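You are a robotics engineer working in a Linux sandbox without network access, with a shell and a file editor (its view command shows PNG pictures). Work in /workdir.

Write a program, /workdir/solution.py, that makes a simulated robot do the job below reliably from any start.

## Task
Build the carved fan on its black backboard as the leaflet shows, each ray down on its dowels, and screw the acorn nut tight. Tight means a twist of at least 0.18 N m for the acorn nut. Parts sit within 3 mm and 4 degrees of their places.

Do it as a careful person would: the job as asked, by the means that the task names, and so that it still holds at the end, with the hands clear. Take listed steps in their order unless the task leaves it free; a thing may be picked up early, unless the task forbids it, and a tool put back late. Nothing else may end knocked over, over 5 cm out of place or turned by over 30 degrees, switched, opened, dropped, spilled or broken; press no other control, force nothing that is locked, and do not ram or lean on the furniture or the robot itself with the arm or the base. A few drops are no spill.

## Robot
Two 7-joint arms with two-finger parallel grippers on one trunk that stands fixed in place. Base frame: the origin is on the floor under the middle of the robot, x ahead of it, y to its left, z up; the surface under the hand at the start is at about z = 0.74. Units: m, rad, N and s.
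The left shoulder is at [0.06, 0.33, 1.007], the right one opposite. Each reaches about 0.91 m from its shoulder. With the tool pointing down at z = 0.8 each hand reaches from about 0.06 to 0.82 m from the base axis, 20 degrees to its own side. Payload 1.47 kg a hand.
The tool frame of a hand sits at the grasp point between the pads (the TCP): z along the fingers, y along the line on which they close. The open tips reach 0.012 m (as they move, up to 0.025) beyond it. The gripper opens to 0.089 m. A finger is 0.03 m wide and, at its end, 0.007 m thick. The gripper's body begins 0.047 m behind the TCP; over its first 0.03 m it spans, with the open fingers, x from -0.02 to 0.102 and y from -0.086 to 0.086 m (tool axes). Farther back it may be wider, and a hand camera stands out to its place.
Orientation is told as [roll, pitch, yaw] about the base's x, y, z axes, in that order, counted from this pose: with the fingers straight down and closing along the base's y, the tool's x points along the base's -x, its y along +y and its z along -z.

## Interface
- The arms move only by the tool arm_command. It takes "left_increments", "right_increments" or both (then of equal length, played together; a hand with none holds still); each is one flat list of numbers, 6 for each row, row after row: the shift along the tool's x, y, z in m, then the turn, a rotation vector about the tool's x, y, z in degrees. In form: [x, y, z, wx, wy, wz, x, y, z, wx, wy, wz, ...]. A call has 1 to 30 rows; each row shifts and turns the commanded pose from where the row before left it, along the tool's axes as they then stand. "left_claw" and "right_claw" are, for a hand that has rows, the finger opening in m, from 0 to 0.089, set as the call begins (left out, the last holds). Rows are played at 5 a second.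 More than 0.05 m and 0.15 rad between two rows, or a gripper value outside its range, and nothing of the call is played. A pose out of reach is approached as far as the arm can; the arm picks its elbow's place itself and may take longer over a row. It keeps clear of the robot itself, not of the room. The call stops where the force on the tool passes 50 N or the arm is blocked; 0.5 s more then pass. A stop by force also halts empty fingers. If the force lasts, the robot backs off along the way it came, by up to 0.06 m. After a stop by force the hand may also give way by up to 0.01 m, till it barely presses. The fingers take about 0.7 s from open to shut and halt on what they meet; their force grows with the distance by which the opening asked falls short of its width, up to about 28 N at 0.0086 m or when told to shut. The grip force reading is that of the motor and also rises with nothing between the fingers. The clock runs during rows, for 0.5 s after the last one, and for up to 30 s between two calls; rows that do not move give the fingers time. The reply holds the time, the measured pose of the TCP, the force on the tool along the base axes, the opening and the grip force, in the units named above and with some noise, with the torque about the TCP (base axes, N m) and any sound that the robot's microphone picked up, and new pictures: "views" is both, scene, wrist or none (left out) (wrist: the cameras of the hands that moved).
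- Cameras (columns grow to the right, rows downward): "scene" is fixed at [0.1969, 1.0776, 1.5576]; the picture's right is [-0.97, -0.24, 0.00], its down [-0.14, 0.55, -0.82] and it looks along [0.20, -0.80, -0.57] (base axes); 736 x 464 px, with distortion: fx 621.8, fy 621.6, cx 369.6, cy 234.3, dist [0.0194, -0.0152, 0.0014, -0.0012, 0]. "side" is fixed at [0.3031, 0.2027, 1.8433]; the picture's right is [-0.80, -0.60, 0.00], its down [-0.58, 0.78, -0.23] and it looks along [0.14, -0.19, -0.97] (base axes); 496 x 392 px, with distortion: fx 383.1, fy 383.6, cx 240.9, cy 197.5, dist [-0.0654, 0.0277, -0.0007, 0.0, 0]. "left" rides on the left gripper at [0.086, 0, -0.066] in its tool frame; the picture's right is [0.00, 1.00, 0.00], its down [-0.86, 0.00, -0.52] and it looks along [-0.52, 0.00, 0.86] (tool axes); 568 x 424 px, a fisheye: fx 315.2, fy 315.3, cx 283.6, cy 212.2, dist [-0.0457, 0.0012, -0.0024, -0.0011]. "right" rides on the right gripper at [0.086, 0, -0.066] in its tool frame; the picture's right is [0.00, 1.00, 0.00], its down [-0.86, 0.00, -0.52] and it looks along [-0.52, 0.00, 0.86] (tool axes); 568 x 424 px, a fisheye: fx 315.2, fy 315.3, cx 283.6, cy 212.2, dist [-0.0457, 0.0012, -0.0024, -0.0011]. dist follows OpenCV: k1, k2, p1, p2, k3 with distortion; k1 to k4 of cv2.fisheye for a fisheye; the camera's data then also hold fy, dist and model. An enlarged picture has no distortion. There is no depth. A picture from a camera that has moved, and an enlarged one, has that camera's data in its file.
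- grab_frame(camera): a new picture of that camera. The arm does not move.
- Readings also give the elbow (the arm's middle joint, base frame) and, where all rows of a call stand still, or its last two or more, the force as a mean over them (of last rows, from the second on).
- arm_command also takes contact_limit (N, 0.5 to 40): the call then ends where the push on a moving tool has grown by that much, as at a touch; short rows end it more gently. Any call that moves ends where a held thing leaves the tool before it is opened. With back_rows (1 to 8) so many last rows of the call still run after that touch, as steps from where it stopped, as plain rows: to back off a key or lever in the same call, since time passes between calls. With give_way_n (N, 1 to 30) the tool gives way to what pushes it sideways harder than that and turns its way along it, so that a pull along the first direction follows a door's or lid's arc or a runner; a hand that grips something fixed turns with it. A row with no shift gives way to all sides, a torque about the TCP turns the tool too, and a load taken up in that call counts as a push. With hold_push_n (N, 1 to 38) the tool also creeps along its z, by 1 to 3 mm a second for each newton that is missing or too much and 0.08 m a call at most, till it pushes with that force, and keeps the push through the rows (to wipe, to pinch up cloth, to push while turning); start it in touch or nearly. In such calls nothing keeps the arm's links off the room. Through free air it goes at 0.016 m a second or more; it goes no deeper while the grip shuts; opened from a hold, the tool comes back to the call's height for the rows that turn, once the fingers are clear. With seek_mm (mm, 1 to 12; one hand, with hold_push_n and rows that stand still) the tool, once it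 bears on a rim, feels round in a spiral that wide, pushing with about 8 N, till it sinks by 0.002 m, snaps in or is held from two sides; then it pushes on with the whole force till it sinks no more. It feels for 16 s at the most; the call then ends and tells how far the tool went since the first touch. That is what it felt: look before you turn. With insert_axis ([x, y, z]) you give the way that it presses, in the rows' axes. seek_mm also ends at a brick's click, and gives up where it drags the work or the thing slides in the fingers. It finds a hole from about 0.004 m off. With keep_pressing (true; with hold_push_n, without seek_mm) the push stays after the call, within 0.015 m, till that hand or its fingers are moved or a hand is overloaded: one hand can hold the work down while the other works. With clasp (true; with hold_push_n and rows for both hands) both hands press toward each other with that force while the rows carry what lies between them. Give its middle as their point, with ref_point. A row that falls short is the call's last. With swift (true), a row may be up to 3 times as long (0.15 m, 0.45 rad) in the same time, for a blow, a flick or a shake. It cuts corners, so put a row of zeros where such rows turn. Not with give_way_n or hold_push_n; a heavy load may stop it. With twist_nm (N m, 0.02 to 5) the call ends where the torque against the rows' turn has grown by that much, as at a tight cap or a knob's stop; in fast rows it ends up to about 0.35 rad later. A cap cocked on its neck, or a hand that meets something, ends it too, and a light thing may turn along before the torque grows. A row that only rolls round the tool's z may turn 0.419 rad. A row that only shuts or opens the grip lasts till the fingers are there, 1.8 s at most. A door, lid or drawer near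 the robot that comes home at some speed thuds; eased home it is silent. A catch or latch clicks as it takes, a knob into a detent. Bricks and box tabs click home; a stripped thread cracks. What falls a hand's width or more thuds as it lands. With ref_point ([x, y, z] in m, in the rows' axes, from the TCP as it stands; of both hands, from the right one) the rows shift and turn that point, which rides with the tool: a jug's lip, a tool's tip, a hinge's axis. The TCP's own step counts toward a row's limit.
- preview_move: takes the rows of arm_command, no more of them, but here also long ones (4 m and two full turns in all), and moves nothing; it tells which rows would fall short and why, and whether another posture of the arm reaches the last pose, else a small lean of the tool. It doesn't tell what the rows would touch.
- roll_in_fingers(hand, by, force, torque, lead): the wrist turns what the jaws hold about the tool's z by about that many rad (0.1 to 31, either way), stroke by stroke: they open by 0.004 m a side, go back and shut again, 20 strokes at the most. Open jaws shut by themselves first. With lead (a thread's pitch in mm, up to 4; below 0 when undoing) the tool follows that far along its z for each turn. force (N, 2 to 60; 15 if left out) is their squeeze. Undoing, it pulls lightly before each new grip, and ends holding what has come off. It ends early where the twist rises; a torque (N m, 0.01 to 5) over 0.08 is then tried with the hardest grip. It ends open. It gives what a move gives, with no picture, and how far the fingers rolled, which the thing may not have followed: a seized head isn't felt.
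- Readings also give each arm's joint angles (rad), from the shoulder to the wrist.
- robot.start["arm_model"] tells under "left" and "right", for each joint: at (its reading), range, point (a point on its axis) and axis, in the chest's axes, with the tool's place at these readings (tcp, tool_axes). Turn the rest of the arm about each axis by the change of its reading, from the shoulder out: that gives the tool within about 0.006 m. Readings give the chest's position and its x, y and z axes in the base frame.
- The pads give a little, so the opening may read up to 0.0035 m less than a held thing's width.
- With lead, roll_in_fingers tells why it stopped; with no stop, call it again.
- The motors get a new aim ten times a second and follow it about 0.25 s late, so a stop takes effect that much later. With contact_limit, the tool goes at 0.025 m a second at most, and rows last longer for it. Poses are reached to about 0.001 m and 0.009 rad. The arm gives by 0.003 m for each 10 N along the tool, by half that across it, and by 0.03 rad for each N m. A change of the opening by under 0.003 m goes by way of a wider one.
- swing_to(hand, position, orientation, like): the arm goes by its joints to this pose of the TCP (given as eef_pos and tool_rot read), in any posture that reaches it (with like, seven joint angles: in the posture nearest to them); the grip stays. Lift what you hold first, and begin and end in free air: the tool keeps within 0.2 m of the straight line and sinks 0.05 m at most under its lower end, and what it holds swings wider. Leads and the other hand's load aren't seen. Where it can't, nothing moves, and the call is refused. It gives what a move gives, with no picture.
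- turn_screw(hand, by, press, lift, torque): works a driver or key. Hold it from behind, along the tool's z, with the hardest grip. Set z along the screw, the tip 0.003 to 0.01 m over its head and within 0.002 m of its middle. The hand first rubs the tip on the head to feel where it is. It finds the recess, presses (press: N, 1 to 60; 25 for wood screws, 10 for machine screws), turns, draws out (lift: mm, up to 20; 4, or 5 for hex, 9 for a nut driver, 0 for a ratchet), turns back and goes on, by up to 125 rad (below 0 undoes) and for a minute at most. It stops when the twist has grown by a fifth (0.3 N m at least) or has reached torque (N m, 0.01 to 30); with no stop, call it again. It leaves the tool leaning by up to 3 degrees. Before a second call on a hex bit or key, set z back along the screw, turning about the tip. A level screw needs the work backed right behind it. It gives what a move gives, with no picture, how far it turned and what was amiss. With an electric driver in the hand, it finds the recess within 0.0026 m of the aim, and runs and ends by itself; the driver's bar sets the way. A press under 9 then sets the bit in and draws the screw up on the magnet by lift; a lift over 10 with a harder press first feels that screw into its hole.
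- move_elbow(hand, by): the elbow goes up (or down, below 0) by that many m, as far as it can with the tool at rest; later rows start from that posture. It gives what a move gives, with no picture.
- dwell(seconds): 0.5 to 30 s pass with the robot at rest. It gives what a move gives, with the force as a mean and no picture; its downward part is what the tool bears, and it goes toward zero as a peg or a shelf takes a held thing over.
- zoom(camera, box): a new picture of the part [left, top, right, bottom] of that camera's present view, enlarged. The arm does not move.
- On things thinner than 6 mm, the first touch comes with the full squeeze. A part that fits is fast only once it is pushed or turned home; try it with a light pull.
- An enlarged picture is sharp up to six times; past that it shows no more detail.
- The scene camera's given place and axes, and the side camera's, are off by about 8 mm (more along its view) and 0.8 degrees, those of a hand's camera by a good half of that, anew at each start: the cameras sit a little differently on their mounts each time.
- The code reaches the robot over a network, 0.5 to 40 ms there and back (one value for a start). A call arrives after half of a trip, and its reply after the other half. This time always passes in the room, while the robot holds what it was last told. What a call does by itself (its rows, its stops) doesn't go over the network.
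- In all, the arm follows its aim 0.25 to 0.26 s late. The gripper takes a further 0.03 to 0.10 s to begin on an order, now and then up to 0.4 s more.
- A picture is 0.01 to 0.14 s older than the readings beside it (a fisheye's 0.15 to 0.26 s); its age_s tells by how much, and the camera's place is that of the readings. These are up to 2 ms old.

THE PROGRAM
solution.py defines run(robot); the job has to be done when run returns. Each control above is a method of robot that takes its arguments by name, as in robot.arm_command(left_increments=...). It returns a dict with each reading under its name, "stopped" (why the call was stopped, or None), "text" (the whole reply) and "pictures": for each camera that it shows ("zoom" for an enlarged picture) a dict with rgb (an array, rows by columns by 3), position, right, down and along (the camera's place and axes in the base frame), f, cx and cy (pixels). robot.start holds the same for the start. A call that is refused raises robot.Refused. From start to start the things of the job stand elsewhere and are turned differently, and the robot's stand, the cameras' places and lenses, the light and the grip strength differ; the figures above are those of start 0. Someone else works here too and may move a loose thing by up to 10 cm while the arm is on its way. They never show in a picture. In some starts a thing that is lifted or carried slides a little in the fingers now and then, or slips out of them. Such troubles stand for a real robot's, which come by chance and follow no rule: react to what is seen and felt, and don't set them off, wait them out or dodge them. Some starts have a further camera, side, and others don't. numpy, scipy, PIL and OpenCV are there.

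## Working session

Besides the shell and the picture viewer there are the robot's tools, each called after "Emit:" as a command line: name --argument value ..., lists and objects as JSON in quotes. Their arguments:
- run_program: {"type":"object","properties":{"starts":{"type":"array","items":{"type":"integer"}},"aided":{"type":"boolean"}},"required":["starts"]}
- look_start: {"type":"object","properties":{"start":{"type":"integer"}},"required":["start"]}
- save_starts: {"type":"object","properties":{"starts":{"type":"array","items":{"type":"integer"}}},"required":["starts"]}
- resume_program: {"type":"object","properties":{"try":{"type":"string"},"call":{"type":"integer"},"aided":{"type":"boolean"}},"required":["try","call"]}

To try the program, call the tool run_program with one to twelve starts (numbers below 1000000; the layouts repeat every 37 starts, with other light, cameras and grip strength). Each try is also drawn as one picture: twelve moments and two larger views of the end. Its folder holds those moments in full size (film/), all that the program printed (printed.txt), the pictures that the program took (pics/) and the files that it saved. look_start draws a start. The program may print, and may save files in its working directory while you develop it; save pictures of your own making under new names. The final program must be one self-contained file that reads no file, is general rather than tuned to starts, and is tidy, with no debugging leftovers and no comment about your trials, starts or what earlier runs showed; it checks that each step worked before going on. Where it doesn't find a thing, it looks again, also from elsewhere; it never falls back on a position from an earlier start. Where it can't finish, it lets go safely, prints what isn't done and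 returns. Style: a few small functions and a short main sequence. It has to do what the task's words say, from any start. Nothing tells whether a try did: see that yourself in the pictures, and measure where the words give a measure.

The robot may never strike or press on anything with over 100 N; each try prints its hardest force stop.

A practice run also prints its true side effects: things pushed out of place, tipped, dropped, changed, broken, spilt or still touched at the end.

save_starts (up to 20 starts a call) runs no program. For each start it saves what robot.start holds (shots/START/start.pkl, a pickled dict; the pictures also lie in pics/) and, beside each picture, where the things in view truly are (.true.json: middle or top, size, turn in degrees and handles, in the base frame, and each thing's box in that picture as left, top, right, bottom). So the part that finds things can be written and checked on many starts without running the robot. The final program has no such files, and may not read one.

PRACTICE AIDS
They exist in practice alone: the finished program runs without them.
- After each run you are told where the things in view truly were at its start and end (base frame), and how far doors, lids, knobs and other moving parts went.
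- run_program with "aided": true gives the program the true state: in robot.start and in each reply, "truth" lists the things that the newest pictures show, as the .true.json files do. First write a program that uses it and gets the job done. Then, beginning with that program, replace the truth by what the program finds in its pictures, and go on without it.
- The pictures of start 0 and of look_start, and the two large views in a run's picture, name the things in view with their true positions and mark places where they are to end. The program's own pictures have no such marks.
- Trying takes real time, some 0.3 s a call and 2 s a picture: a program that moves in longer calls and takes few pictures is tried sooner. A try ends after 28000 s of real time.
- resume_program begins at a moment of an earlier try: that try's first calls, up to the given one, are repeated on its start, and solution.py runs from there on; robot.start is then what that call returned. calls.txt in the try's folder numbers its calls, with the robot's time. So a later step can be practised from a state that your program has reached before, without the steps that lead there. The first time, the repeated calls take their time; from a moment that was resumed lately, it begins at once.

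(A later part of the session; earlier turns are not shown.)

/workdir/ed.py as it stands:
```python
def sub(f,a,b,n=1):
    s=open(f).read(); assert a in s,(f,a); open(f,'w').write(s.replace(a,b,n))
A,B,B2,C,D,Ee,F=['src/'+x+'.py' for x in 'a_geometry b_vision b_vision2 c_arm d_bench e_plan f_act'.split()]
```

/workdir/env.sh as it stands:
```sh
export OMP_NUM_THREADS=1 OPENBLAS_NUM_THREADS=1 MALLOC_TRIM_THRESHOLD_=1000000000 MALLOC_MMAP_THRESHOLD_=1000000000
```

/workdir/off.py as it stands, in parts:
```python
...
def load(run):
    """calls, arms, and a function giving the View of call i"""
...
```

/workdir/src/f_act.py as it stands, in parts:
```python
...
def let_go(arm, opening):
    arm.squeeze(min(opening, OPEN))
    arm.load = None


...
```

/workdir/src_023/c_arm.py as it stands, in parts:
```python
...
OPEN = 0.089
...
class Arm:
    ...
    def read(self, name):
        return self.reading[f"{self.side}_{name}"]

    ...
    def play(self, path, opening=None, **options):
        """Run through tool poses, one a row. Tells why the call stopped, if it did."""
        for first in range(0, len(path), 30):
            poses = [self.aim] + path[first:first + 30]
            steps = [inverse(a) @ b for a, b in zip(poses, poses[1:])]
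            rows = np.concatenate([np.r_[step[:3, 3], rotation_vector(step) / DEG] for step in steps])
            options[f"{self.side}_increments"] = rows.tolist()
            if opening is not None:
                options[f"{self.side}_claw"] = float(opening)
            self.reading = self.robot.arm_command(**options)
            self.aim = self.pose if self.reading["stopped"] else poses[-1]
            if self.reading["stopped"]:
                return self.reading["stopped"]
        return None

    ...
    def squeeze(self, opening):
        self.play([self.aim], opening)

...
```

```bash
cd /workdir && . env.sh; python - <<'E'
exec(open('ed.py').read())
sub(C,'''= float(opening)''','''= float(min(opening, OPEN))''')
sub(F,'''arm.squeeze(min(opening, OPEN))''','''arm.squeeze(opening)''')
E
cat rep.py; python rep.py 023 | cut -c1-190; tail -5 runs/023_start20/log.txt
```

```text
"""python rep.py 014 [starts]: anomalies of each try"""
import sys,glob,re
for d in sorted(glob.glob(f'/workdir/runs/{sys.argv[1]}_start*')):
    if len(sys.argv)>2 and d.split('start')[1] not in sys.argv[2:]: continue
    L=open(d+'/log.txt').read().split('\n'); print('==',d.split('/')[-1],'takes',sum(' take ' in l for l in L),'sights',sum('sight part' in l for l in L),'swings',sum('swing_to' in l for l in L),'|',open(d+'/printed.txt').read().strip().replace('\n',' | ')[:300])
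    cur=''; nut=False; rolled=0
    for l in L:
        n=[float(x) for x in re.findall(r'-?\d+\.?\d*',l.split(' ',1)[1] if ' ' in l else '')]; show=False
        if ' take ' in l: cur=l; nut='acorn' in l; show='STAGE' in l
        elif 'calibrated' in l: show=n[-2]<.85
        elif 'survey' in l: show='[]' not in l or n[-1]!=15
        elif '  fit ' in l: show=n[0]<.8 or n[1]<.85
        elif '  down ' in l: show='touched' in l or max(map(abs,n))>3
        elif '  grip ' in l: show='STAGE' in l or min(abs(n[0]-w) for w in (28.4,34.5,54.3,27.3))>1.2
        elif 'sight part' in l: show=n[0]<.85 or n[1]<.8 or max(map(abs,n[2:5]))>4 or max(map(abs,n[5:]))>5
        elif '   board ' in l: show=n[0]<.62 or n[1]<33 or max(map(abs,n[2:]))>2.5
        elif 'fouling' in l: show=n[0]>.5
        elif ' aim ' in l: show=n[0]>2.5
        elif 'lowered' in l: show=not 4.5<n[2]<8.6 if nut else n[2]>1.5
        elif 'inspect' in l: show=n[0]<.8 or n[2]<.6 or n[4]>1.9 or (not nut and not -3<n[5]<1.8) or max(map(abs,n[-6:]))>2.5
        elif ' tool [' in l: show=False
        elif 'roll_in' in l:
            show='None' not in l; rolled+=n[-2]; l=l.split()[0]+' tight after %.1f rad, twist %s; then %s'%(rolled,n[2],L[L.index(l)+1].split('[')[1][:-2])
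        elif 'swing_to' in l or not l: show=False
        else: show=True
        if show:
            if cur and cur!=l: print('  ',' '.join(cur.split()[:12])[:90])
            cur=''; print('     ',re.sub(' +',' ',l).replace('; the commanded pose is now the measured one','')[:190])
== 023_start14 takes 17 sights 24 swings 1 | real 1701 cpu 273
      #28 note board 0.71 462 [ 0.1 1.4 -0.3 0. 0. -0.1]
      #30 note board 0.82 515 [ 0.4 -0.3 -0.2 0.1 0. 0.1]
      #34 note board 0.94 548 [-0.2 -1.9 -0.8 -0.1 0.1 0. ]
      #36 note board 0.88 579 [-0. -0.8 -0.4 -0.2 -0.1 -0.1]
      #38 note board 0.74 483 [-0.4 0.7 -0.5 -0. -0. 0. ]
      #42 take shortest walnut ray 78 left [751.6 332.8 750.8] NO MOVE STAGE 
      #44 note board 0.92 61 [-0.3 0.5 0. -0. 0. 0. ]
      #46 face [9.5 8.7] [11.1 22.1]
   #57 take shortest walnut ray -78 left [734.1 277.2 755. ] cost
      #59 note board 0.34 78 [-3.7 2.2 0.5 0. 0. 2.2]
      #61 face [9.7 8.6] [12.9 19.7]
      #73 JOLT 52.678 -10.913
      #73 take short walnut ray 52 left [580.6 277. 754.1] NO MOVE STAGE 
      #75 note board 0.08 16 [ 5.6 -9.4 -0.3 -0. -0. 2.4]
      #77 follow board 0.13 101 [ 0.4 -0.6 -0.2 -0. -0. 1. ]
      #77 follow board 0.90 746 [ 3.2 0.8 -0.9 -0.1 -0.1 0.1]
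      #79 face [7.8 8.2] [ 7.8 16.6]
      #82 JOLT 72.190 -6.372
      #83 short of left [0.8 0.2 0.8] [0.8 0.2 0.9] 0.027 [0.173, 1.196, 0.101, 0.482, -0.096, 1.461, 0.948]
      #84 board 0.04 7 [ 2.4 2.1 -0. 0. 0. 0.3]
      #85 short of left [0.7 0.1 0.9] [0.8 0.2 0.9] 0.174 [0.18, 1.227, 0.101, 0.374, -0.094, 1.538, 0.942]
      #86 follow board 0.03 11 [-0.9 -1. -0.2 -0. 0. -2.1]
      #86 follow board 0.72 158 [-1.9 -5.6 -1. -0.1 -0.1 -0. ]
      #94 take short walnut ray -52 left [849. 423.1 747.7] cost 4.8 STAGE 
      #98 face [9.8 9.9] [13.9 20.8]
      #101 grip 0.0 pitch 25 flip cost 4.4 open 40 STAGE 
      #105 search short walnut ray [0.8 0.4 0.7] [('[943.5 449.5 744.3]', '1.78')]
      #105 take short walnut ray -52 left [943.5 449.5 744.3] cost 9.1 STAGE 
      #109 face [9.5 9.8] [12.8 13.9]
      #112 grip 28.9 pitch 35 flip cost 8.0 open 40 STAGE 
      #114 put down [699.1 322.4 755. ] 0.029
      #119 note board 0.88 468 [-0.6 -0.3 -0.6 -0. -0.1 -0.2]
      #119 search short walnut ray [0.7 0.3 0.7] [('[700.3 322.3 757.9]', '1.81')]
   #119 take short walnut ray -52 left [700.3 322.3 757.9] cost 0.5
      #121 note board 0.93 42 [-2.6 -1.4 -0.2 -0. -0. -1.1]
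      #123 face [9.7 9.2] [8.5 9.4]
   #134 take long walnut ray 26 left [578.9 324.9 754.5] cost 1.9
      #136 note board 0.95 56 [ 0. -1.6 -0.3 -0.1 -0. -0. ]
      #138 fit 0.94 0.83 [578. 324.8 755. ] tilt 1 views 2
      #138 face [9. 7.8] [ 7.7 17.1]
      #149 take long walnut ray -26 left [587.3 399.1 754.4] NO MOVE STAGE 
      #153 face [8.8 9. ] [11.5 21. ]
   #166 take longest walnut ray 0.000 left [595.3 457.6 749.8] cost 2.4
      #168 face [9.8] [8.6]
      #172 JOLT 41.716 9.112
      #174 board 0.20 53 [-1.6 -0.2 0.1 -0. -0. -1.4]
      #177 follow board 0.19 175 [-3.8 3.8 0.3 -0. -0. -1.3]
      #177 follow board 0.85 962 [ 2.1 0.4 -1. -0.1 -0. 0. ]
      #181 lowered [ 0.2 -0. 9.3] [-0. -0.4 -0.2] [-0.2, -0.3, -0.4] [0.04, 0.02, 0.01]
      #189 JOLT 89.607 -6.544
   #189 take short lime ray 65 right [ 707.8 -113.6 749. ]
      #192 note board 0.21 153 [-5.2 13.2 -0.1 -0. -0. -1.6]
      #194 follow board 0.19 288 [-3. 5.3 1. -0. 0. -0.2]
      #194 follow board 0.79 1353 [ 1.5 1. -0.5 -0.1 -0.1 0. ]
      #196 fit 0.93 0.78 [ 704.7 -116.1 756.4] tilt 3 views 2
      #196 face [8.9 9.7] [11.4 16.8]
   #207 take short lime ray -65 right [ 835.7 -163.9 747.2] cost
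      #209 note board 0.00 2 [-0.8 -0.5 -0. 0. -0. 0.4]
      #211 face [9.8 9.8] [ 7.4 11.7]
      #214 JOLT 20.096 0.081
      #216 sight part 0.67 0.50 [-0.3 -0.4 -3.2 -1.4 -0.9 10.3]
      #218 sight part 0.55 0.68 [ 0.3 -1. -2.9 -1.1 -3.6 9.3]
      #218 board 0.03 2 [ 0.8 0.2 -0. 0. -0. 0.4]
      #221 follow board 0.29 398 [-3.8 -1.5 0.1 0. 0. -4.8]
      #221 follow board 0.80 1201 [ 0.8 -1.5 -0.5 -0.1 -0. 0.1]
      #223 sight part 0.98 0.97 [-3.3 2.5 1. -3.1 1.7 5.7]
      #225 lowered [ 0.9 -0.4 3.1] [ 0.4 -0.4 -0.2] [2.5, 0.9, 0.8] [0.09, -0.07, -0.12]
      #226 lowered [ 1.3 -0.2 2.8] [ 0. -0.2 0.1] [0.0, -0.2, 7.9] [0.05, -0.01, -0.06]
      #230 take middle cherry ray 39 right [ 512.4 -348.1 749.8] NO MOVE STAGE 
      #232 face [9.6] [11.5]
      #236 JOLT 84.497 -4.405
      #239 board 0.17 12 [ 4.5 2.5 -0.1 -0. 0. -0.4]
      #242 follow board 0.16 210 [ 2.1 1.7 0.1 0. -0. -2. ]
      #242 follow board 0.87 1165 [ 1.3 0.4 -0.6 -0.1 -0. -0. ]
      #251 JOLT 55.884 7.175
   #251 take middle cherry ray -39 left [ 571.8 -114.3 752.5] cost
      #254 note board 0.14 50 [ 7.1 -4.9 -0.2 -0. 0. -4.5]
      #256 follow board 0.19 285 [ 3.8 4.9 -0.2 0. -0. -0. ]
      #256 follow board 0.78 1166 [ 1.9 -0.9 -0.9 -0.1 -0.1 0.1]
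      #258 face [9.8 8.9] [10.5 15. ]
      #261 JOLT 83.990 0.170
      #263 board 0.16 32 [ 0.2 1.1 0.2 -0. -0. 0.6]
      #266 follow board 0.14 200 [ 1.9 -1.8 -0. -0. 0. 2.5]
      #266 follow board 0.85 1428 [ 1.9 -0.6 -0.9 -0. -0. -0. ]
   #274 take long lime ray 13 right [ 616.7 -350.1 753. ]
      #279 face [9.9 9.9] [9.2 8.3]
      #282 JOLT 94.658 -9.940
      #283 short of right [0.8 0.1 0.8] [0.8 0. 0.9] 0.084 [0.496, 1.37, 0.248, 0.361, -0.668, 0.981, 0.855]
      #284 board 0.07 22 [ 0.2 -1.9 -0.1 -0. 0. -0.4]
      #285 short of right [0.7 0. 0.9] [0.8 0. 0.9] 0.123 [0.574, 1.26, -0.148, 0.447, -0.243, 0.967, 0.766]
      #286 follow board 0.13 69 [-2.8 4.7 0. -0. -0. -0.3]
      #286 follow board 0.02 2 [ 1.9 -0. 0. 0. 0. -0.6]
      #288 follow board 0.11 178 [-3.8 0.1 0. -0. -0. -0.1]
      #288 follow board 0.94 898 [ 1.5 0.3 -0.1 0. 0. 0.2]
      #292 lowered [ 0.1 0.1 10.9] [-0.1 -0.3 0. ] [-1.4, -0.1, -0.2] [-0.01, 0.02, -0.02]
   #300 take long lime ray -13 right [ 576.6 -239.9 755.6] cost
      #304 face [7.7 9.9] [10.5 12.8]
   #315 take hub 0.000 right [ 714.4 -223.5 756.8] cost 0.5
      #326 lowered [ 0.3 -0.2 6.8] [-0.3 -0.1 0.2] [0.3, 0.1, -1.3] [-0.01, 0.03, 0.06]
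   #331 take acorn nut 0.000 left [ 538.6 -165.4 763. ] cost
      #334 note board 0.97 33 [-0.3 -2. 0.2 -0. 0. 0.3]
      #336 fit 0.98 0.55 [ 536. -168. 764.5] tilt 3 views 2
      #341 sight part 0.99 0.55 [ 0.3 0.6 -0.4 -0.1 0.5 -0. ]
      #353 tight after 36.4 rad, twist 0.27; then 1.1 0.1
== 023_start16 takes 18 sights 27 swings 1 | real 1750 cpu 240
      #29 note board 0.80 547 [ 0.6 0. -0.7 -0.1 -0. 0. ]
      #31 note board 0.90 567 [ 0.4 -0.1 -0.2 -0.2 -0.1 -0. ]
      #34 note board 0.97 561 [-0.4 -0.2 -0.3 0. 0. 0. ]
      #36 note board 0.84 541 [ 0. 0.6 0.4 0.2 -0.1 0. ]
      #38 note board 0.77 515 [-0.8 0.2 -0.3 0.1 0.1 -0. ]
   #42 take shortest walnut ray 78 left [683.4 188.2 754.3] cost 0.4
      #45 note board 0.66 27 [ 3.6 -1.5 -0. -0. 0. 0.7]
      #47 face [9.6 7.8] [16.3 14.9]
   #59 take shortest walnut ray -78 right [599.9 129.3 756.2] cost 0.5
      #62 note board 0.96 180 [ 0.8 -1.6 0.5 0. 0. 0.1]
      #64 face [9.9 8.9] [20.2 10.4]
      #78 JOLT 52.678 -10.913
   #78 take short walnut ray 52 left [757.8 253.5 754.7] cost 0.6
      #83 face [10. 8.4] [18.5 12.6]
      #86 JOLT 72.190 -6.372
      #89 board 0.06 20 [0.5 0.9 0. 0. 0. 0.4]
      #91 short of left [ 0.6 -0. 1. ] [0.7 0.1 0.9] 0.224 [0.316, 1.206, 0.26, 0.38, -0.166, 1.609, -2.115]
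      #92 follow board 0.12 64 [ 0.2 -33.1 0.3 0. 0. -1.3]
      #92 follow board 0.89 452 [ 3. 1.5 -1. -0.2 -0.1 5. ]
   #100 take short walnut ray -52 right [ 470.7 -124.7 746.2] cost
      #103 note board 0.80 189 [-0.3 -2.9 1. -0. 0.1 0.1]
      #105 face [9.8 8.3] [19. 13.7]
   #116 take long walnut ray 26 left [537.5 247.7 756.7] cost 0.6
      #121 face [7.7 9.1] [13.4 25.1]
      #129 lowered [0.2 0. 9. ] [ 0.3 -0.2 0.5] [-0.3, 0.4, -0.2] [0.01, 0.01, 0.02]
      #133 lowered [0.6 0.1 9.8] [-0.1 -0. -0.2] [-0.7, 0.4, 0.7] [0.03, 0.02, 0.0]
   #142 take long walnut ray -26 right [468.4 89.1 750.2] cost 0.2
      #146 note board 0.45 39 [ 3.6 4.9 0.1 0. 0. -0.2]
      #148 face [9.1 8.4] [15.8 16.4]
      #159 take longest walnut ray 0.000 left [544.7 310.3 755.2] NO MOVE STAGE 
      #164 face [8. 9.3] [17.4 20.6]
      #167 JOLT 41.716 9.112
      #169 board 0.17 14 [-0.8 -1.1 -0.2 -0. -0. -1.4]
      #172 follow board 0.23 243 [-1.2 0. 0. -0. 0. -1.6]
      #172 follow board 0.84 1084 [ 2.9 -1.5 -1.3 -0.1 -0. 0.1]
      #176 lowered [ 0.5 -0.6 10.9] [0.1 0.2 0.1] [-1.3, 1.5, -0.6] [0.08, 0.02, 0.06]
      #181 lowered [ 0. -0. 9.3] [-0.4 -0.1 -0. ] [-0.2, 0.7, -0.4] [0.0, -0.02, -0.02]
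      #186 lowered [ 0.1 -0.2 9.3] [0.1 0.1 0. ] [-1.2, -0.1, -0.8] [-0.01, 0.01, -0.01]
      #194 JOLT 89.607 -6.544
   #194 take short lime ray 65 right [ 494.1 -334.7 756. ]
      #197 note board 0.26 31 [-0.6 12.5 0.1 -0. 0. -3.8]
      #199 face [9.6 8. ] [ 5.6 11.4]
      #204 board 0.28 58 [-0.4 -0.2 -0.1 0. 0. 0. ]
      #207 follow board 0.23 313 [-4.5 5.2 0.2 0. 0. -0.7]
      #207 follow board 0.77 1298 [ 1.1 1.9 -0.9 -0.1 0. 0.2]
   #216 take short lime ray -65 right [ 665.5 -300.4 755. ]
      #218 note board 0.70 91 [ 0.7 0.9 0.2 -0. 0. -0.3]
      #220 face [9.5 8.8] [ 7.3 13.9]
      #223 JOLT 20.096 0.081
      #224 * STOP stopped in row 10 (right hand): the held thing left the tool
      #224 LOST [ 641.6 -240.9 839.9] 0.000
      #228 note board 0.22 381 [-0.9 -3.5 0.4 0. -0. -2.8]
      #230 follow board 0.29 435 [ 1.8 -2.7 0.1 0.1 -0. -1.5]
      #230 follow board 0.80 1238 [-0.1 0.4 -0.5 -0.1 0. 0.1]
      #230 search short lime ray [ 0.6 -0.2 0.7] [('[ 625.7 -347.6 751.7]', '1.91')]
   #230 take short lime ray -65 right [ 625.7 -347.6 751.7] cost
      #232 note board 1.00 12 [-0.9 0. -0. 0. -0. 1. ]
      #234 face [9.3 8.7] [14.1 12.2]
   #247 take middle cherry ray 39 right [ 519.7 -266.5 752.7] cost
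      #249 note board 0.90 75 [ 0.5 -0.5 0.6 -0.1 0. -0.3]
      #251 face [7.4 8.6] [11.3 7.7]
      #254 JOLT 84.497 -4.405
      #256 board 0.08 18 [ 2.7 -0.6 -0.1 -0. -0. 1. ]
      #259 follow board 0.17 227 [-0.2 0.1 -0.1 0. 0. -2.4]
      #259 follow board 0.90 1323 [ 5. 0.3 -0.9 0. 0.1 0.1]
      #267 JOLT 55.884 7.175
   #267 take middle cherry ray -39 right [ 636.1 -465.6 754.1] cost
      #271 face [9.7 7.8] [ 9.2 14.4]
      #274 JOLT 83.990 0.170
      #275 * STOP stopped in row 7 (right hand): the held thing left the tool
      #275 LOST [ 634.9 -446. 841. ] 0.000
      #279 search middle cherry ray [ 0.6 -0.4 0.7] [('[ 633.8 -467.1 752.5]', '1.87')]
   #279 take middle cherry ray -39 right [ 633.8 -467.1 752.5] cost
      #283 face [9.4 8. ] [14.5 12.3]
      #288 board 0.25 63 [-4.9 3.2 0.4 0. -0. 1.1]
      #291 follow board 0.21 292 [ 0.4 -0.3 -0.7 -0. -0. -1.6]
      #291 follow board 0.86 1391 [ 1.8 -2. -0.5 -0.1 0. 0.1]
      #295 lowered [ 1.1 0.2 10.4] [0. 0. 0.1] [-1.1, 0.1, 1.5] [0.05, 0.02, 0.05]
   #303 take long lime ray 13 right [ 528.2 -392.2 755.6] cost
      #307 face [7.7 8.6] [10.6 9.2]
      #310 JOLT 94.658 -9.940
      #311 short of right [ 0.8 -0. 0.8] [ 0.8 -0.1 0.9] 0.056 [0.328, 1.237, 0.079, 0.419, -0.094, 1.401, 0.291]
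      #312 board 0.07 42 [-1.8 1.9 -0. 0. 0. 1. ]
      #313 short of right [ 0.7 -0.1 1. ] [ 0.8 -0.1 0.9] 0.119 [0.332, 1.239, 0.072, 0.367, -0.089, 1.449, 0.288]
      #314 follow board 0.11 97 [-4.1 2.1 0.1 0. 0. 4.1]
      #314 follow board 0.57 181 [-9.1 8.2 -0.8 0. 0. 4. ]
   #323 take long lime ray -13 right [ 511.1 -491.5 753.8] cost
      #327 face [8.2 8.6] [ 9.5 12.9]
      #353 take acorn nut 0.000 right [ 775.8 -270.1 757.4] cost 3.0 STAGE 
      #355 note board 0.54 54 [ 0.1 -1.3 -0. 0. -0. 2.4]
      #357 fit 0.98 0.55 [ 776.3 -269.3 756.1] tilt 1 views 2
      #360 grip 27.0 pitch 10 cost 2.9 open 42 STAGE 
      #362 put down [477.3 -75.7 756.2] 0.027
      #367 note board 0.72 577 [ 1.2 1. -0.9 -0.1 -0.2 -0.1]
      #367 search acorn nut [ 0.5 -0.1 0.7] [('[477.8 -76. 756. ]', '1.55'), ('[ 659.6 -186.9 772. ]', '1.46')]
   #367 take acorn nut 0.000 right [477.8 -76. 756. ] cost 0.0
      #369 note board 0.83 284 [-0.6 -1.1 -0.7 -0. -0. 0.2]
      #371 fit 1.00 0.55 [477.6 -76. 757.3] tilt 1 views 2
      #378 sight part 0.98 0.55 [ 1.1 1.2 0.4 -0. -0.6 -0. ]
      #390 tight after 36.4 rad, twist 0.27; then 1.6 0.9
== 023_start17 takes 20 sights 32 swings 4 | real 1858 cpu 286
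      #28 note board 0.71 472 [-0.2 1.5 -0.4 0. 0.1 -0. ]
      #30 note board 0.81 512 [ 0.2 -0.4 -0.2 0.2 0. 0. ]
      #34 note board 0.89 516 [ 1.4 -0.7 -1.2 -0.1 -0. 0. ]
      #36 note board 0.91 590 [ 0.2 -0.3 -0.9 -0.1 -0.2 -0. ]
      #38 note board 0.78 543 [-0.7 0.3 -0.9 -0. -0.1 0. ]
   #42 take shortest walnut ray 78 left [526.1 174.3 746. ] cost
      #44 note board 0.97 93 [ 0. -0. -0.3 -0. -0.1 -0.1]
      #46 face [9.1 8.4] [10.6 13.5]
   #58 take shortest walnut ray -78 left [735.4 280.2 751.6] cost 0.2
      #60 note board 0.37 80 [-4.4 2.4 0.3 0. 0. 2.5]
      #62 face [9.6 8.4] [26.1 23.4]
      #73 JOLT 52.678 -10.913
      #73 take short walnut ray 52 left [575.8 277.4 748.1] cost 8.7 STAGE 
      #75 note board 0.17 34 [ -0.4 -14.4 -0.1 -0. -0. 0.8]
      #77 follow board 0.17 128 [-0.4 2.7 0.1 0. -0. 0.9]
      #77 follow board 0.88 737 [ 1.1 -0.3 -0.6 -0.1 -0.1 0.1]
< truncated lines 252-321 >
....1 0. 0. 4. ]
      #296 follow board 0.20 302 [ 4.8 3.4 -0.5 -0. 0. 0.6]
      #296 follow board 0.80 1308 [ 1.4 1.3 0.2 -0.1 0. 0.2]
      #298 face [9.9 8.4] [16.3 17.8]
      #301 grip 34.1 pitch -0 flip cost 3.4 open 46 STAGE 
      #303 put down [540.8 68.2 747.4] 0.034
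      #308 note board 0.82 1042 [ 1.7 0.3 -0.9 -0.1 0.1 -0.1]
      #308 search middle cherry ray [0.5 0.1 0.7] [('[540.8 69.5 746.1]', '1.97')]
   #308 take middle cherry ray -39 left [540.8 69.5 746.1] cost 0.7
      #310 note board 0.88 300 [-1.7 -0.7 0.6 0. 0.1 0. ]
      #312 face [9.1 9. ] [14.7 10.6]
      #315 JOLT 83.990 0.170
      #317 board 0.23 43 [ 1.9 -1.3 -0.1 -0. -0. 0.8]
      #320 follow board 0.22 319 [ 1.6 -2.2 0.4 -0.1 0. 2.7]
      #320 follow board 0.91 1539 [ 0.8 -0.4 -0.6 -0.1 0. 0. ]
      #325 lowered [0.6 0.6 9.3] [-0.1 0.1 0. ] [-0.7, -0.5, -0.6] [-0.01, -0.01, 0.01]
   #334 take long lime ray 13 right [ 629.6 -276.2 754.4] cost
      #339 face [9.4 9.8] [11.7 12.1]
      #342 JOLT 94.658 -9.940
      #343 short of right [0.8 0.1 0.8] [0.8 0. 0.9] 0.084 [0.482, 1.302, 0.086, 0.466, -0.269, 0.901, 0.314]
      #344 board 0.06 44 [ 0.3 -0.4 -0.1 -0. -0. -0.4]
      #345 short of right [0.7 0. 0.9] [0.8 0. 0.9] 0.105 [0.49, 1.328, 0.096, 0.319, -0.262, 1.019, 0.286]
      #346 follow board 0.12 95 [-6.2 -1.2 -0.5 0. -0. -0. ]
      #346 follow board 0.23 61 [-1.3 -2.5 0.3 0. -0. -0.4]
      #348 follow board 0.10 168 [-0.6 -0.9 0.1 0. -0. -0.7]
      #348 follow board 0.82 870 [ 0.8 -0. 0.3 -0.2 0.1 -0. ]
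   #356 take long lime ray -13 right [ 506.1 -340. 755.5] cost
      #360 face [9.4 9.8] [12. 14.8]
      #372 take hub 0.000 right [ 805. -268. 752.7] cost 3.3 STAGE 
      #381 grip 54.1 pitch 25 cost 3.3 open 66 STAGE 
      #383 put down [524.6 100.2 746.6] 0.054
      #388 note board 0.82 747 [ 2.1 1. -0.8 -0.1 -0. 0.2]
      #388 search hub [0.5 0.1 0.7] [('[525.4 100.8 745.9]', '2.00')]
   #388 take hub 0.000 left [525.4 100.8 745.9] cost 0.0
      #390 note board 0.86 224 [-0.6 -1. -1. -0. -0.2 -0.3]
      #403 take acorn nut 0.000 right [ 707.9 -301.7 764.1] cost 2.7 STAGE 
      #408 fit 0.95 0.55 [ 708.1 -300.9 766.7] tilt 1 views 2
      #414 sight part 0.98 0.55 [ 0.6 -0.3 0.1 -0.1 -0. 0. ]
      #426 tight after 36.6 rad, twist 0.27; then 1. 0.7
== 023_start19 takes 17 sights 25 swings 3 | real 1618 cpu 190
      #30 note board 0.68 456 [ 0. 1. -0.3 0.2 0. -0.1]
      #32 note board 0.84 527 [ 0.1 0.2 -0.1 0.2 0.1 0.1]
      #35 note board 0.93 543 [ 1. -2.1 -0.9 0. -0.1 -0.1]
      #37 note board 0.91 578 [-0.6 -0.4 -0.6 -0.1 -0.1 -0. ]
      #39 note board 0.80 540 [-0.2 0.5 -0.5 -0.1 -0.1 0. ]
   #43 take shortest walnut ray 78 left [684.7 279.6 756.2] cost 0.3
      #47 note board 0.93 50 [ 1. -3.2 0. 0. -0. -1.7]
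      #49 face [9.9 8.8] [26.8 16.9]
      #56 lowered [ 0.7 -0.1 10.3] [-0.1 -0.1 -0. ] [-0.4, -0.5, 1.8] [0.03, 0.05, -0.02]
   #64 take shortest walnut ray -78 left [421.3 179.7 747.3] cost 1.1
      #66 note board 0.88 259 [ 0.7 -1.3 -0.7 -0.1 -0.1 0. ]
      #68 face [8.6 8. ] [17.2 15.4]
      #80 JOLT 52.678 -10.913
      #80 take short walnut ray 52 left [480.6 276.9 757.8] cost 5.1 STAGE 
      #84 note board 0.17 33 [11.6 -6.3 -0.2 -0. -0. 5.4]
      #86 follow board 0.19 147 [ 0.2 -0.4 -0.1 0. -0. 0.9]
      #86 follow board 0.90 751 [-0.8 -3.6 -0.7 -0.1 -0.1 -0.1]
      #88 face [7.8 8.3] [13. 12.9]
      #91 JOLT 72.190 -6.372
      #93 board 0.19 31 [-1.5 -1.5 -0.3 -0. 0. 0. ]
      #96 follow board 0.08 48 [ 1.9 4.5 0. -0. 0. -0.8]
      #96 follow board 0.96 386 [ 1.2 -2.4 -0.5 -0.1 0.1 -0.2]
      #100 lowered [ 1. 0. 10.3] [-0.3 -0.1 0.2] [0.0, 0.6, 0.7] [0.01, -0.01, 0.01]
   #108 take short walnut ray -52 left [695.4 451.7 754.9] cost 2.9
      #112 face [9.2 8.2] [16.7 15.6]
   #123 take long walnut ray 26 left [487.8 337.9 756.2] cost 0.1
      #125 note board 1.00 31 [-1.2 -1.9 0. 0. -0. -0.1]
      #127 not there 1.093
      #130 note board 0.86 935 [-0.1 -0.4 -0.7 -0.1 -0. -0. ]
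      #130 search long walnut ray [0.5 0.3 0.7] [('[487.9 399.4 755.4]', '2.00'), ('[505.5 283. 755.2]', '2.00')]
   #130 take long walnut ray 26 left [487.9 399.4 755.4] cost 0.1
      #134 face [6.6 8.3] [18.8 13.1]
   #145 take long walnut ray -26 left [505.5 283. 755.2] cost 0.1
      #147 note board 0.84 147 [-0.1 -0.4 0.5 0. 0. -0. ]
      #149 face [9.7 8.4] [26.6 14.8]
      #157 lowered [ 1.1 -0.2 10.3] [0.1 0.3 0. ] [-1.6, 1.6, -0.5] [0.0, 0.04, 0.03]
   #166 take longest walnut ray 0.000 left [495.4 461. 753.9] cost 1.3
      #170 face [7.7 8.5] [20.5 17.9]
      #173 JOLT 41.716 9.112
      #175 board 0.29 97 [-1.9 -0.6 0.2 0. -0. -1.1]
      #178 follow board 0.23 206 [-5.5 3.3 0.3 -0. -0. 0.2]
      #178 follow board 0.81 893 [-0.4 -2.2 -0.4 -0.1 -0.1 -0.2]
      #186 JOLT 89.607 -6.544
   #186 take short lime ray 65 right [ 601.5 -122.3 751. ]
      #189 note board 0.11 78 [ 6.2 1.2 0.1 -0. -0. -1.7]
      #191 follow board 0.24 362 [ 1.1 2.9 0.5 0.1 -0. 1.7]
      #191 follow board 0.85 1440 [ 0.9 -0.9 -0.5 0.1 -0. -0.1]
      #193 face [9.7 8.8] [8.5 9.4]
   #206 take short lime ray -65 right [ 639. -193.8 755.4] cost
      #208 note board 1.00 23 [-5.7 -2.7 0. -0. -0. 0.3]
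      #210 face [9.4 7.8] [15.9 11.9]
      #213 JOLT 20.096 0.081
      #215 board 0.24 54 [ 0.5 -3.3 -0.7 0. -0. -0.6]
      #218 follow board 0.32 450 [-0.4 -2.3 0.1 0. -0. -3.2]
      #218 follow board 0.84 1252 [ 3. 2.1 -0.2 0.1 0.1 4.9]
   #226 take middle cherry ray 39 left [ 464.7 -183. 752. ]
      #229 note board 0.00 2 [ 0.4 -1.2 -0. 0. -0. 0.3]
      #231 face [8.7 8.4] [10.1 6.4]
      #234 JOLT 84.497 -4.405
      #236 board 0.10 20 [-0.8 -1.3 0.2 0. -0. 0.1]
      #239 follow board 0.20 269 [ 2.4 -0.3 -0.1 -0. -0. -0.3]
      #239 follow board 0.91 1525 [ 1.5 -0.5 -0.3 -0.1 -0. -0.3]
      #248 JOLT 55.884 7.175
   #248 take middle cherry ray -39 right [383.4 -80.1 746.5] cost 0.3
      #251 note board 0.00 1 [ 5.3 0. 0. -0. 0. 0.7]
      #253 face [9.1 7.7] [16.2 12.3]
      #256 JOLT 83.990 0.170
      #258 board 0.28 74 [ 0.7 1.4 0.1 0. 0. -1.1]
      #261 follow board 0.26 349 [ 1.2 -2.8 -0. -0. -0. -2.1]
      #261 follow board 0.85 1351 [ 0.8 -1.9 -0.1 -0.1 0.1 -0.1]
   #269 take long lime ray 13 right [ 500.6 -367.4 751. ]
      #273 face [9.4 9.2] [9.4 9.8]
      #276 JOLT 94.658 -9.940
      #277 short of right [0.7 0.1 0.8] [0.7 0.1 0.9] 0.044 [0.613, 1.29, -0.154, 0.382, 0.023, 1.253, 0.56]
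      #278 board 0.07 24 [ 0. -0.6 -0.2 0. -0. -0.2]
      #279 short of right [0.6 0.1 0.9] [0.7 0.1 0.9] 0.144 [0.604, 1.319, -0.15, 0.297, 0.019, 1.306, 0.56]
      #280 follow board 0.09 63 [-4.7 6.7 -0.5 -0. -0. 1.9]
      #280 follow board 0.68 210 [-6.1 7. -0.5 0. -0. 0.1]
   #288 take long lime ray -13 right [ 502.7 -260.4 755.7] cost
      #292 fit 0.98 0.81 [ 501.7 -259.3 755. ] tilt 6 views 2
      #292 face [7.5 8.8] [13.1 12.4]
   #303 take hub 0.000 right [ 722.6 -279.5 749.1] cost 1.5
      #312 sight part 0.80 0.63 [ 0.1 0.4 0.7 3. -3.4 1.4]
      #314 lowered [-0.4 -0.1 7.2] [-0.1 0.1 -0.1] [-0.9, -0.5, 1.0] [-0.04, 0.05, -0.03]
      #316 fouling 2.0 strain 0.76
      #318 lowered [ 0.2 -0.2 2.1] [ 0.3 -0.4 0. ] [-1.4, 0.0, 0.4] [-0.03, -0.03, 0.02]
      #319 lowered [ 0.1 -0.2 2.1] [ 0.3 -0.4 0. ] [-1.0, -0.8, 0.8] [-0.06, 0.0, 0.04]
      #323 take acorn nut 0.000 right [ 754.4 -140.7 758.7] cost 3.0 STAGE 
      #325 note board 0.80 61 [ 4.7 -0.6 -0. 0. 0. -2. ]
      #327 fit 0.91 0.55 [ 754.7 -141.6 756.8] tilt 1 views 2
      #331 grip 28.1 pitch 10 cost 3.0 open 42 STAGE 
      #333 put down [ 604.3 -156.7 765.6] 0.028
      #338 note board 0.79 1288 [ 0.4 0.5 0.1 0.2 0.1 -0.1]
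      #338 search acorn nut [ 0.6 -0.2 0.7] [('[ 604.2 -155.6 760.4]', '1.55'), ('[393.7 -15.2 760.4]', '1.49')]
   #338 take acorn nut 0.000 right [ 604.2 -155.6 760.4] cost 0.0
      #340 note board 0.79 249 [-0.8 -2.5 0.7 -0. -0.1 0.3]
      #342 fit 0.97 0.55 [ 603.5 -156.6 765.5] tilt 2 views 2
      #347 sight part 0.97 0.55 [ 2.4 -0.1 -0.5 -0.2 0.3 -0. ]
      #359 tight after 36.7 rad, twist 0.27; then 1.2 0.8
== 023_start20 takes 15 sights 22 swings 3 | Stopped: 0.09594338951507816 is not a number from 0 to 0.089. Not in place: hub, acorn nut. | real 1292 cpu 260
      #30 note board 0.78 486 [ 0.3 0.1 -0.2 -0. -0.1 -0. ]
      #32 note board 0.90 571 [ 0.8 -0.2 -0.1 -0.2 -0.1 0. ]
      #35 note board 0.93 522 [-1.7 -0.4 0.2 -0. -0. -0. ]
      #39 note board 0.80 520 [ 0.4 0.4 0.3 0.2 -0.1 -0. ]
      #41 note board 0.67 460 [-0.2 0.4 0.5 0.2 0. -0.1]
   #45 take shortest walnut ray 78 left [733.3 238. 751.2] cost 0.9
      #48 note board 1.00 24 [ 0.3 -1.8 0. 0. -0. 0.1]
      #50 face [9.8 8.8] [23.3 29.4]
   #61 take shortest walnut ray -78 left [733.7 176.6 753.1] cost 0.8
      #63 note board 0.82 134 [-1. -1. -0.7 -0.1 -0. -0.1]
      #65 face [10. 9.4] [27.7 34.4]
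      #76 JOLT 52.678 -10.913
   #76 take short walnut ray 52 left [740.8 301.6 751.8] cost 0.1
      #78 note board 0.38 13 [ 0.6 -7.7 -0. -0. -0. 0.2]
      #80 face [9.7 9. ] [30.1 29. ]
      #83 JOLT 72.190 -6.372
      #85 board 0.23 30 [ 1.3 -1.2 -0.1 0. 0. 0.3]
      #88 follow board 0.15 87 [-7.1 -7.2 0. -0. 0. 2.7]
      #88 follow board 0.94 503 [ 2.2 -2.6 -0.6 -0.1 -0.1 -4.9]
      #93 lowered [ 0.7 -0. 10.6] [0.1 0.3 0.1] [-0.1, -0.8, 0.6] [0.04, 0.01, -0.01]
   #102 take short walnut ray -52 right [542.6 45.7 747.7] cost 0.5
      #105 note board 0.83 350 [-0.3 -2.1 0.4 -0.1 -0.1 -0.3]
      #107 face [9.5 8.4] [12.1 17.4]
      #118 inspect 1.00 1.00 board 0.68 61 [2.7 0.3] [-2.3 -0.6 0.5 -0. 0. 0.2]
   #118 take long walnut ray 26 left [588.4 238.7 754.4] cost 0.9
      #121 note board 0.75 60 [ 3.6 0.2 -0.1 -0. -0. 0. ]
      #123 face [9.9 9.5] [22.7 31.3]
      #128 board 0.92 102 [ 2.7 1.8 0.1 -0. 0. -0.2]
   #134 take long walnut ray -26 left [587.2 300.4 753.4] cost 1.1
      #136 fit 0.95 0.83 [585.1 299.4 751.3] tilt 178 views 1
      #136 face [8.1] [14.8]
      #139 down [ 0.3 -0.5 1.8] touched
      #143 sight part 0.91 0.75 [ 1.1 -1.5 0.1 0.5 -3.9 -0.5]
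      #150 take longest walnut ray 0.000 left [570.2 183.5 752.6] NO MOVE STAGE 
      #152 note board 0.98 99 [0.8 0.3 0.5 0. 0. 0.1]
      #154 fit 0.70 0.86 [569.3 180.6 755.5] tilt 15 views 2
      #154 face [7.7 8.4] [18.7 33.7]
      #158 grip 30.0 pitch 0 flip cost 4.7 open 40 STAGE 
      #160 put down [651.9 227.8 759.1] 0.030
      #165 note board 0.81 1198 [ 1. -0.3 -0.3 0. -0.2 0. ]
      #165 search longest walnut ray [0.7 0.2 0.7] [('[655.2 227.2 753.1]', '1.56')]
   #165 take longest walnut ray 0.000 left [655.2 227.2 753.1] cost 1.4
      #167 note board 0.77 92 [ 0.6 -1.1 -0.3 -0. 0. 0.6]
      #169 face [9. 9.7] [18.8 23.9]
      #172 JOLT 41.716 9.112
      #174 sight part 0.90 0.66 [ 0.2 -1. 2.9 0.5 -2.6 -0.8]
      #174 board 0.19 39 [ 1.8 -0.3 -0.2 -0. -0. 0.3]
      #177 follow board 0.20 190 [-2.2 1.4 0.4 0. -0. -1.1]
      #177 follow board 0.84 1004 [ 1.3 0.3 -0.7 -0.1 -0. 0.1]
      #179 sight part 0.90 0.55 [-0.2 0. 1.2 0.4 -0.6 0.3]
      #186 JOLT 89.607 -6.544
   #186 take short lime ray 65 right [ 697.5 -219.1 749.5] cost
      #189 note board 0.19 138 [ 4.8 1.1 -0.2 0. -0. -2.8]
      #191 follow board 0.22 329 [-2.6 3. -0. 0.1 0. 0.6]
      #191 follow board 0.78 1317 [ 0.2 2.7 0.2 -0.1 0. -0. ]
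      #193 face [9.7 9.1] [17.7 15.4]
   #205 take short lime ray -65 right [ 701.6 -283.2 756.4] cost
      #209 note board 0.81 79 [ 2.6 -1.2 0.4 -0. 0. -0.9]
      #211 face [9.7 8. ] [17.1 18.3]
      #214 JOLT 20.096 0.081
      #216 sight part 0.83 1.00 [ 0.8 0.4 -0.6 -0.3 0.2 1. ]
      #216 board 0.28 52 [ 1.9 -2.2 -0.6 0. -0. 1.2]
      #219 follow board 0.31 438 [-2. -2.6 -0. 0. -0. -4.3]
      #219 follow board 0.78 1179 [ 2.2 4.8 -0.2 -0.1 -0. 5. ]
      #221 sight part 0.80 1.00 [-0. -0.1 0.1 -0.2 -0. -0. ]
      #223 lowered [ 1.1 -0.3 10.2] [-0.1 0.3 -0.3] [0.4, -0.7, 0.2] [0.0, -0.01, 0.0]
   #232 take middle cherry ray 39 right [ 568.1 -288.5 755.7] cost
      #234 note board 0.89 8 [ 1.8 -0.8 -0. 0. -0. -0.1]
      #236 face [7.8 9.2] [20.3 26.2]
      #239 JOLT 84.497 -4.405
      #241 board 0.09 12 [ 0. -0.2 0.1 0. -0. -0.2]
      #244 follow board 0.16 222 [ 0.9 2.3 0.4 -0. -0. -3.1]
      #244 follow board 0.84 1276 [ 0.9 -0.4 -0.4 -0. -0.1 -0.1]
      #252 JOLT 55.884 7.175
   #252 take middle cherry ray -39 right [ 566.1 -226.5 756.4] cost
      #254 note board 0.20 40 [-6.7 5.5 0. -0. 0. -1.7]
      #256 follow board 0.21 323 [ 5. 4.3 0.4 0. -0. 0.4]
      #256 follow board 0.80 1298 [-0.9 0.9 -0.2 -0.1 0.1 -0. ]
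      #258 face [7.7 8.7] [19.1 22.9]
      #261 JOLT 83.990 0.170
      #263 board 0.20 44 [-0.1 0.2 -0.2 0. 0. 0.4]
      #266 follow board 0.20 274 [ 0.3 -0.7 0.2 0. 0. -0.5]
      #266 follow board 0.87 1311 [ 2. 1. -0.2 -0. -0. 0.3]
   #274 take long lime ray 13 right [ 578.5 -350.3 755.2] cost
      #278 face [9.7 9.4] [14.1 17.8]
      #281 JOLT 94.658 -9.940
      #282 short of right [0.8 0. 0.8] [ 0.8 -0. 0.9] 0.060 [0.407, 1.307, -0.024, 0.389, -0.096, 1.122, 0.356]
      #283 board 0.08 41 [-2.5 1.8 0.2 0. 0. 1.5]
      #284 short of right [ 0.7 -0. 0.9] [ 0.8 -0. 0.9] 0.116 [0.407, 1.274, -0.026, 0.4, -0.093, 1.145, 0.353]
      #285 follow board 0.12 92 [-5.2 3.8 0.1 -0. -0. 1.9]
      #285 follow board 0.48 123 [-4.9 8.3 0.2 0. 0. 0.2]
      #286 short of right [0.7 0.1 0.9] [ 0.8 -0. 0.9] 0.189 [0.419, 1.229, -0.079, 0.417, -0.04, 1.168, 0.339]
      #287 follow board 0.13 100 [-5.5 6.2 -0.4 -0. -0. 1.5]
      #287 follow board 0.36 102 [-4.9 3.7 0.6 0. 0. -0.1]
      #288 short of right [ 0.7 -0.2 0.9] [ 0.8 -0. 0.9] 0.194 [0.417, 1.237, -0.08, 0.37, -0.038, 1.203, 0.335]
      #289 follow board 0.13 105 [-4.5 6.9 0.6 0. 0. 1.1]
      #289 follow board 0.37 107 [-2.3 3.7 -0.5 0. -0. 0.4]
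      #290 short of right [0.8 0. 0.8] [ 0.8 -0. 0.9] 0.089 [0.421, 1.237, -0.082, 0.377, -0.037, 1.194, 0.337]
      #291 board 0.05 35 [-0.1 1.9 0. 0. 0. -0.8]
      #292 short of right [ 0.7 -0. 0.9] [ 0.8 -0. 0.9] 0.088 [0.429, 1.173, -0.103, 0.469, -0.016, 1.166, 0.333]
      #293 follow board 0.14 114 [-5.9 10.1 -0.5 -0. -0. 0.5]
      #293 follow board 0.37 115 [-3.4 4.5 -0.1 0. -0. 1.2]
      #295 follow board 0.11 174 [-5. 1.8 0.1 -0. 0. 0.7]
      #295 follow board 0.89 984 [ 1.4 -0.5 -0.8 0. -0.1 -0.1]
   #303 take long lime ray -13 right [ 632.4 -436.9 754.2] cost
      #307 face [9.7 9.4] [17.1 19.4]
      #318 take hub 0.000 right [ 828.5 -286.5 747.1] cost 5.7 STAGE 
      #320 note board 0.00 0 [0. 0. 0. 0. 0. 0.]
      #321 REFUSED arm_command 0.09594338951507816 is not a number from 0 to 0.089
#314   lowered [0.1 0.1 0.5] [ 0.3 -0.2  0.1] [0.1, 0.2, 3.4] [0.07, -0.03, -0.01]
#318   inspect 1.00 1.00 board 0.84 671 [0.1 0.2] [ 0.2  0.1  0.8  0.3 -0.2  0.1]
#318 take hub 0.000 right [ 828.5 -286.5  747.1] cost 5.7 STAGE 
#320   note board 0.00 0 [0. 0. 0. 0. 0. 0.]
#321 REFUSED arm_command 0.09594338951507816 is not a number from 0 to 0.089
```

View /workdir/runs/023_start17/film.png

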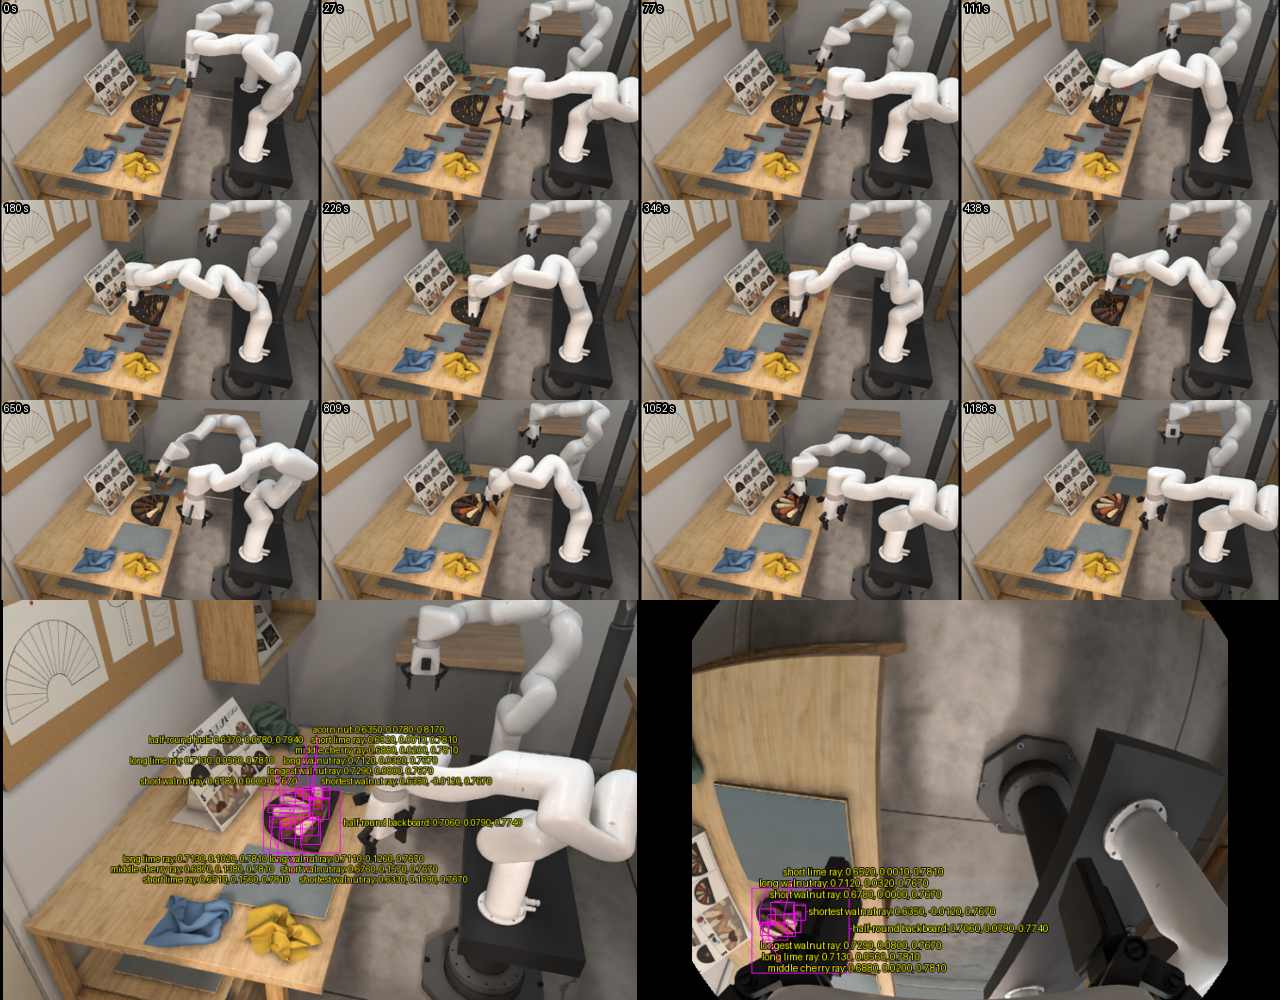

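```bash
cd /workdir && . env.sh && python - <<'E'
s=open('rep.py').read()
s=s.replace("        elif ' tool [' in l:","        elif 'note board' in l: show=n[0]<.3 and n[1]>25\n        elif ' face ' in l: show=False\n        elif ' tool [' in l:")
s=s.replace("show='STAGE' in l\n","show='STAGE' in l and 'NO MOVE' not in l\n")
open('rep.py','w').write(s)
E
cat > t1.py <<'E'
exec(open('off.py').read())
C=pickle.load(open('runs/023_start20/calls.pkl','rb'))
for i in range(281,295):
    n,k,r=C[i]
    if n=='arm_command':
        t=r['text']; rows=np.reshape(k['right_increments'],(-1,6))
        print(i,len(rows),'t',r['t'],np.array(r['right_eef_pos']),np.array(r['right_tool_rot']),'stopped',r['stopped'],'|',[l for l in t.split('\n') if not l.startswith(('left','right','chest','t:'))])
E
python t1.py | cut -c1-420
```

```text
281 1 t 737.5 [ 0.6  -0.35  0.78] [ 0.02  0.35 -3.09] stopped None | []
282 20 t 741.1 [ 0.8  -0.04  0.86] [ 0.    0.34 -3.06] stopped None | []
284 10 t 742.7 [ 0.8  -0.04  0.88] [ 0.    0.34 -3.07] stopped None | []
286 9 t 745.6 [ 0.8  -0.04  0.9 ] [ 0.    0.35 -3.06] stopped None | []
288 11 t 748.2 [ 0.8  -0.04  0.91] [ 0.    0.35 -3.06] stopped None | []
290 7 t 750.6 [ 0.8  -0.04  0.91] [-0.    0.35 -3.06] stopped None | []
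292 7 t 752.1 [ 0.8  -0.04  0.92] [-0.    0.35 -3.06] stopped None | []
294 7 t 756.0 [0.68 0.08 0.92] [-0.14  0.56  2.92] stopped None | []
```

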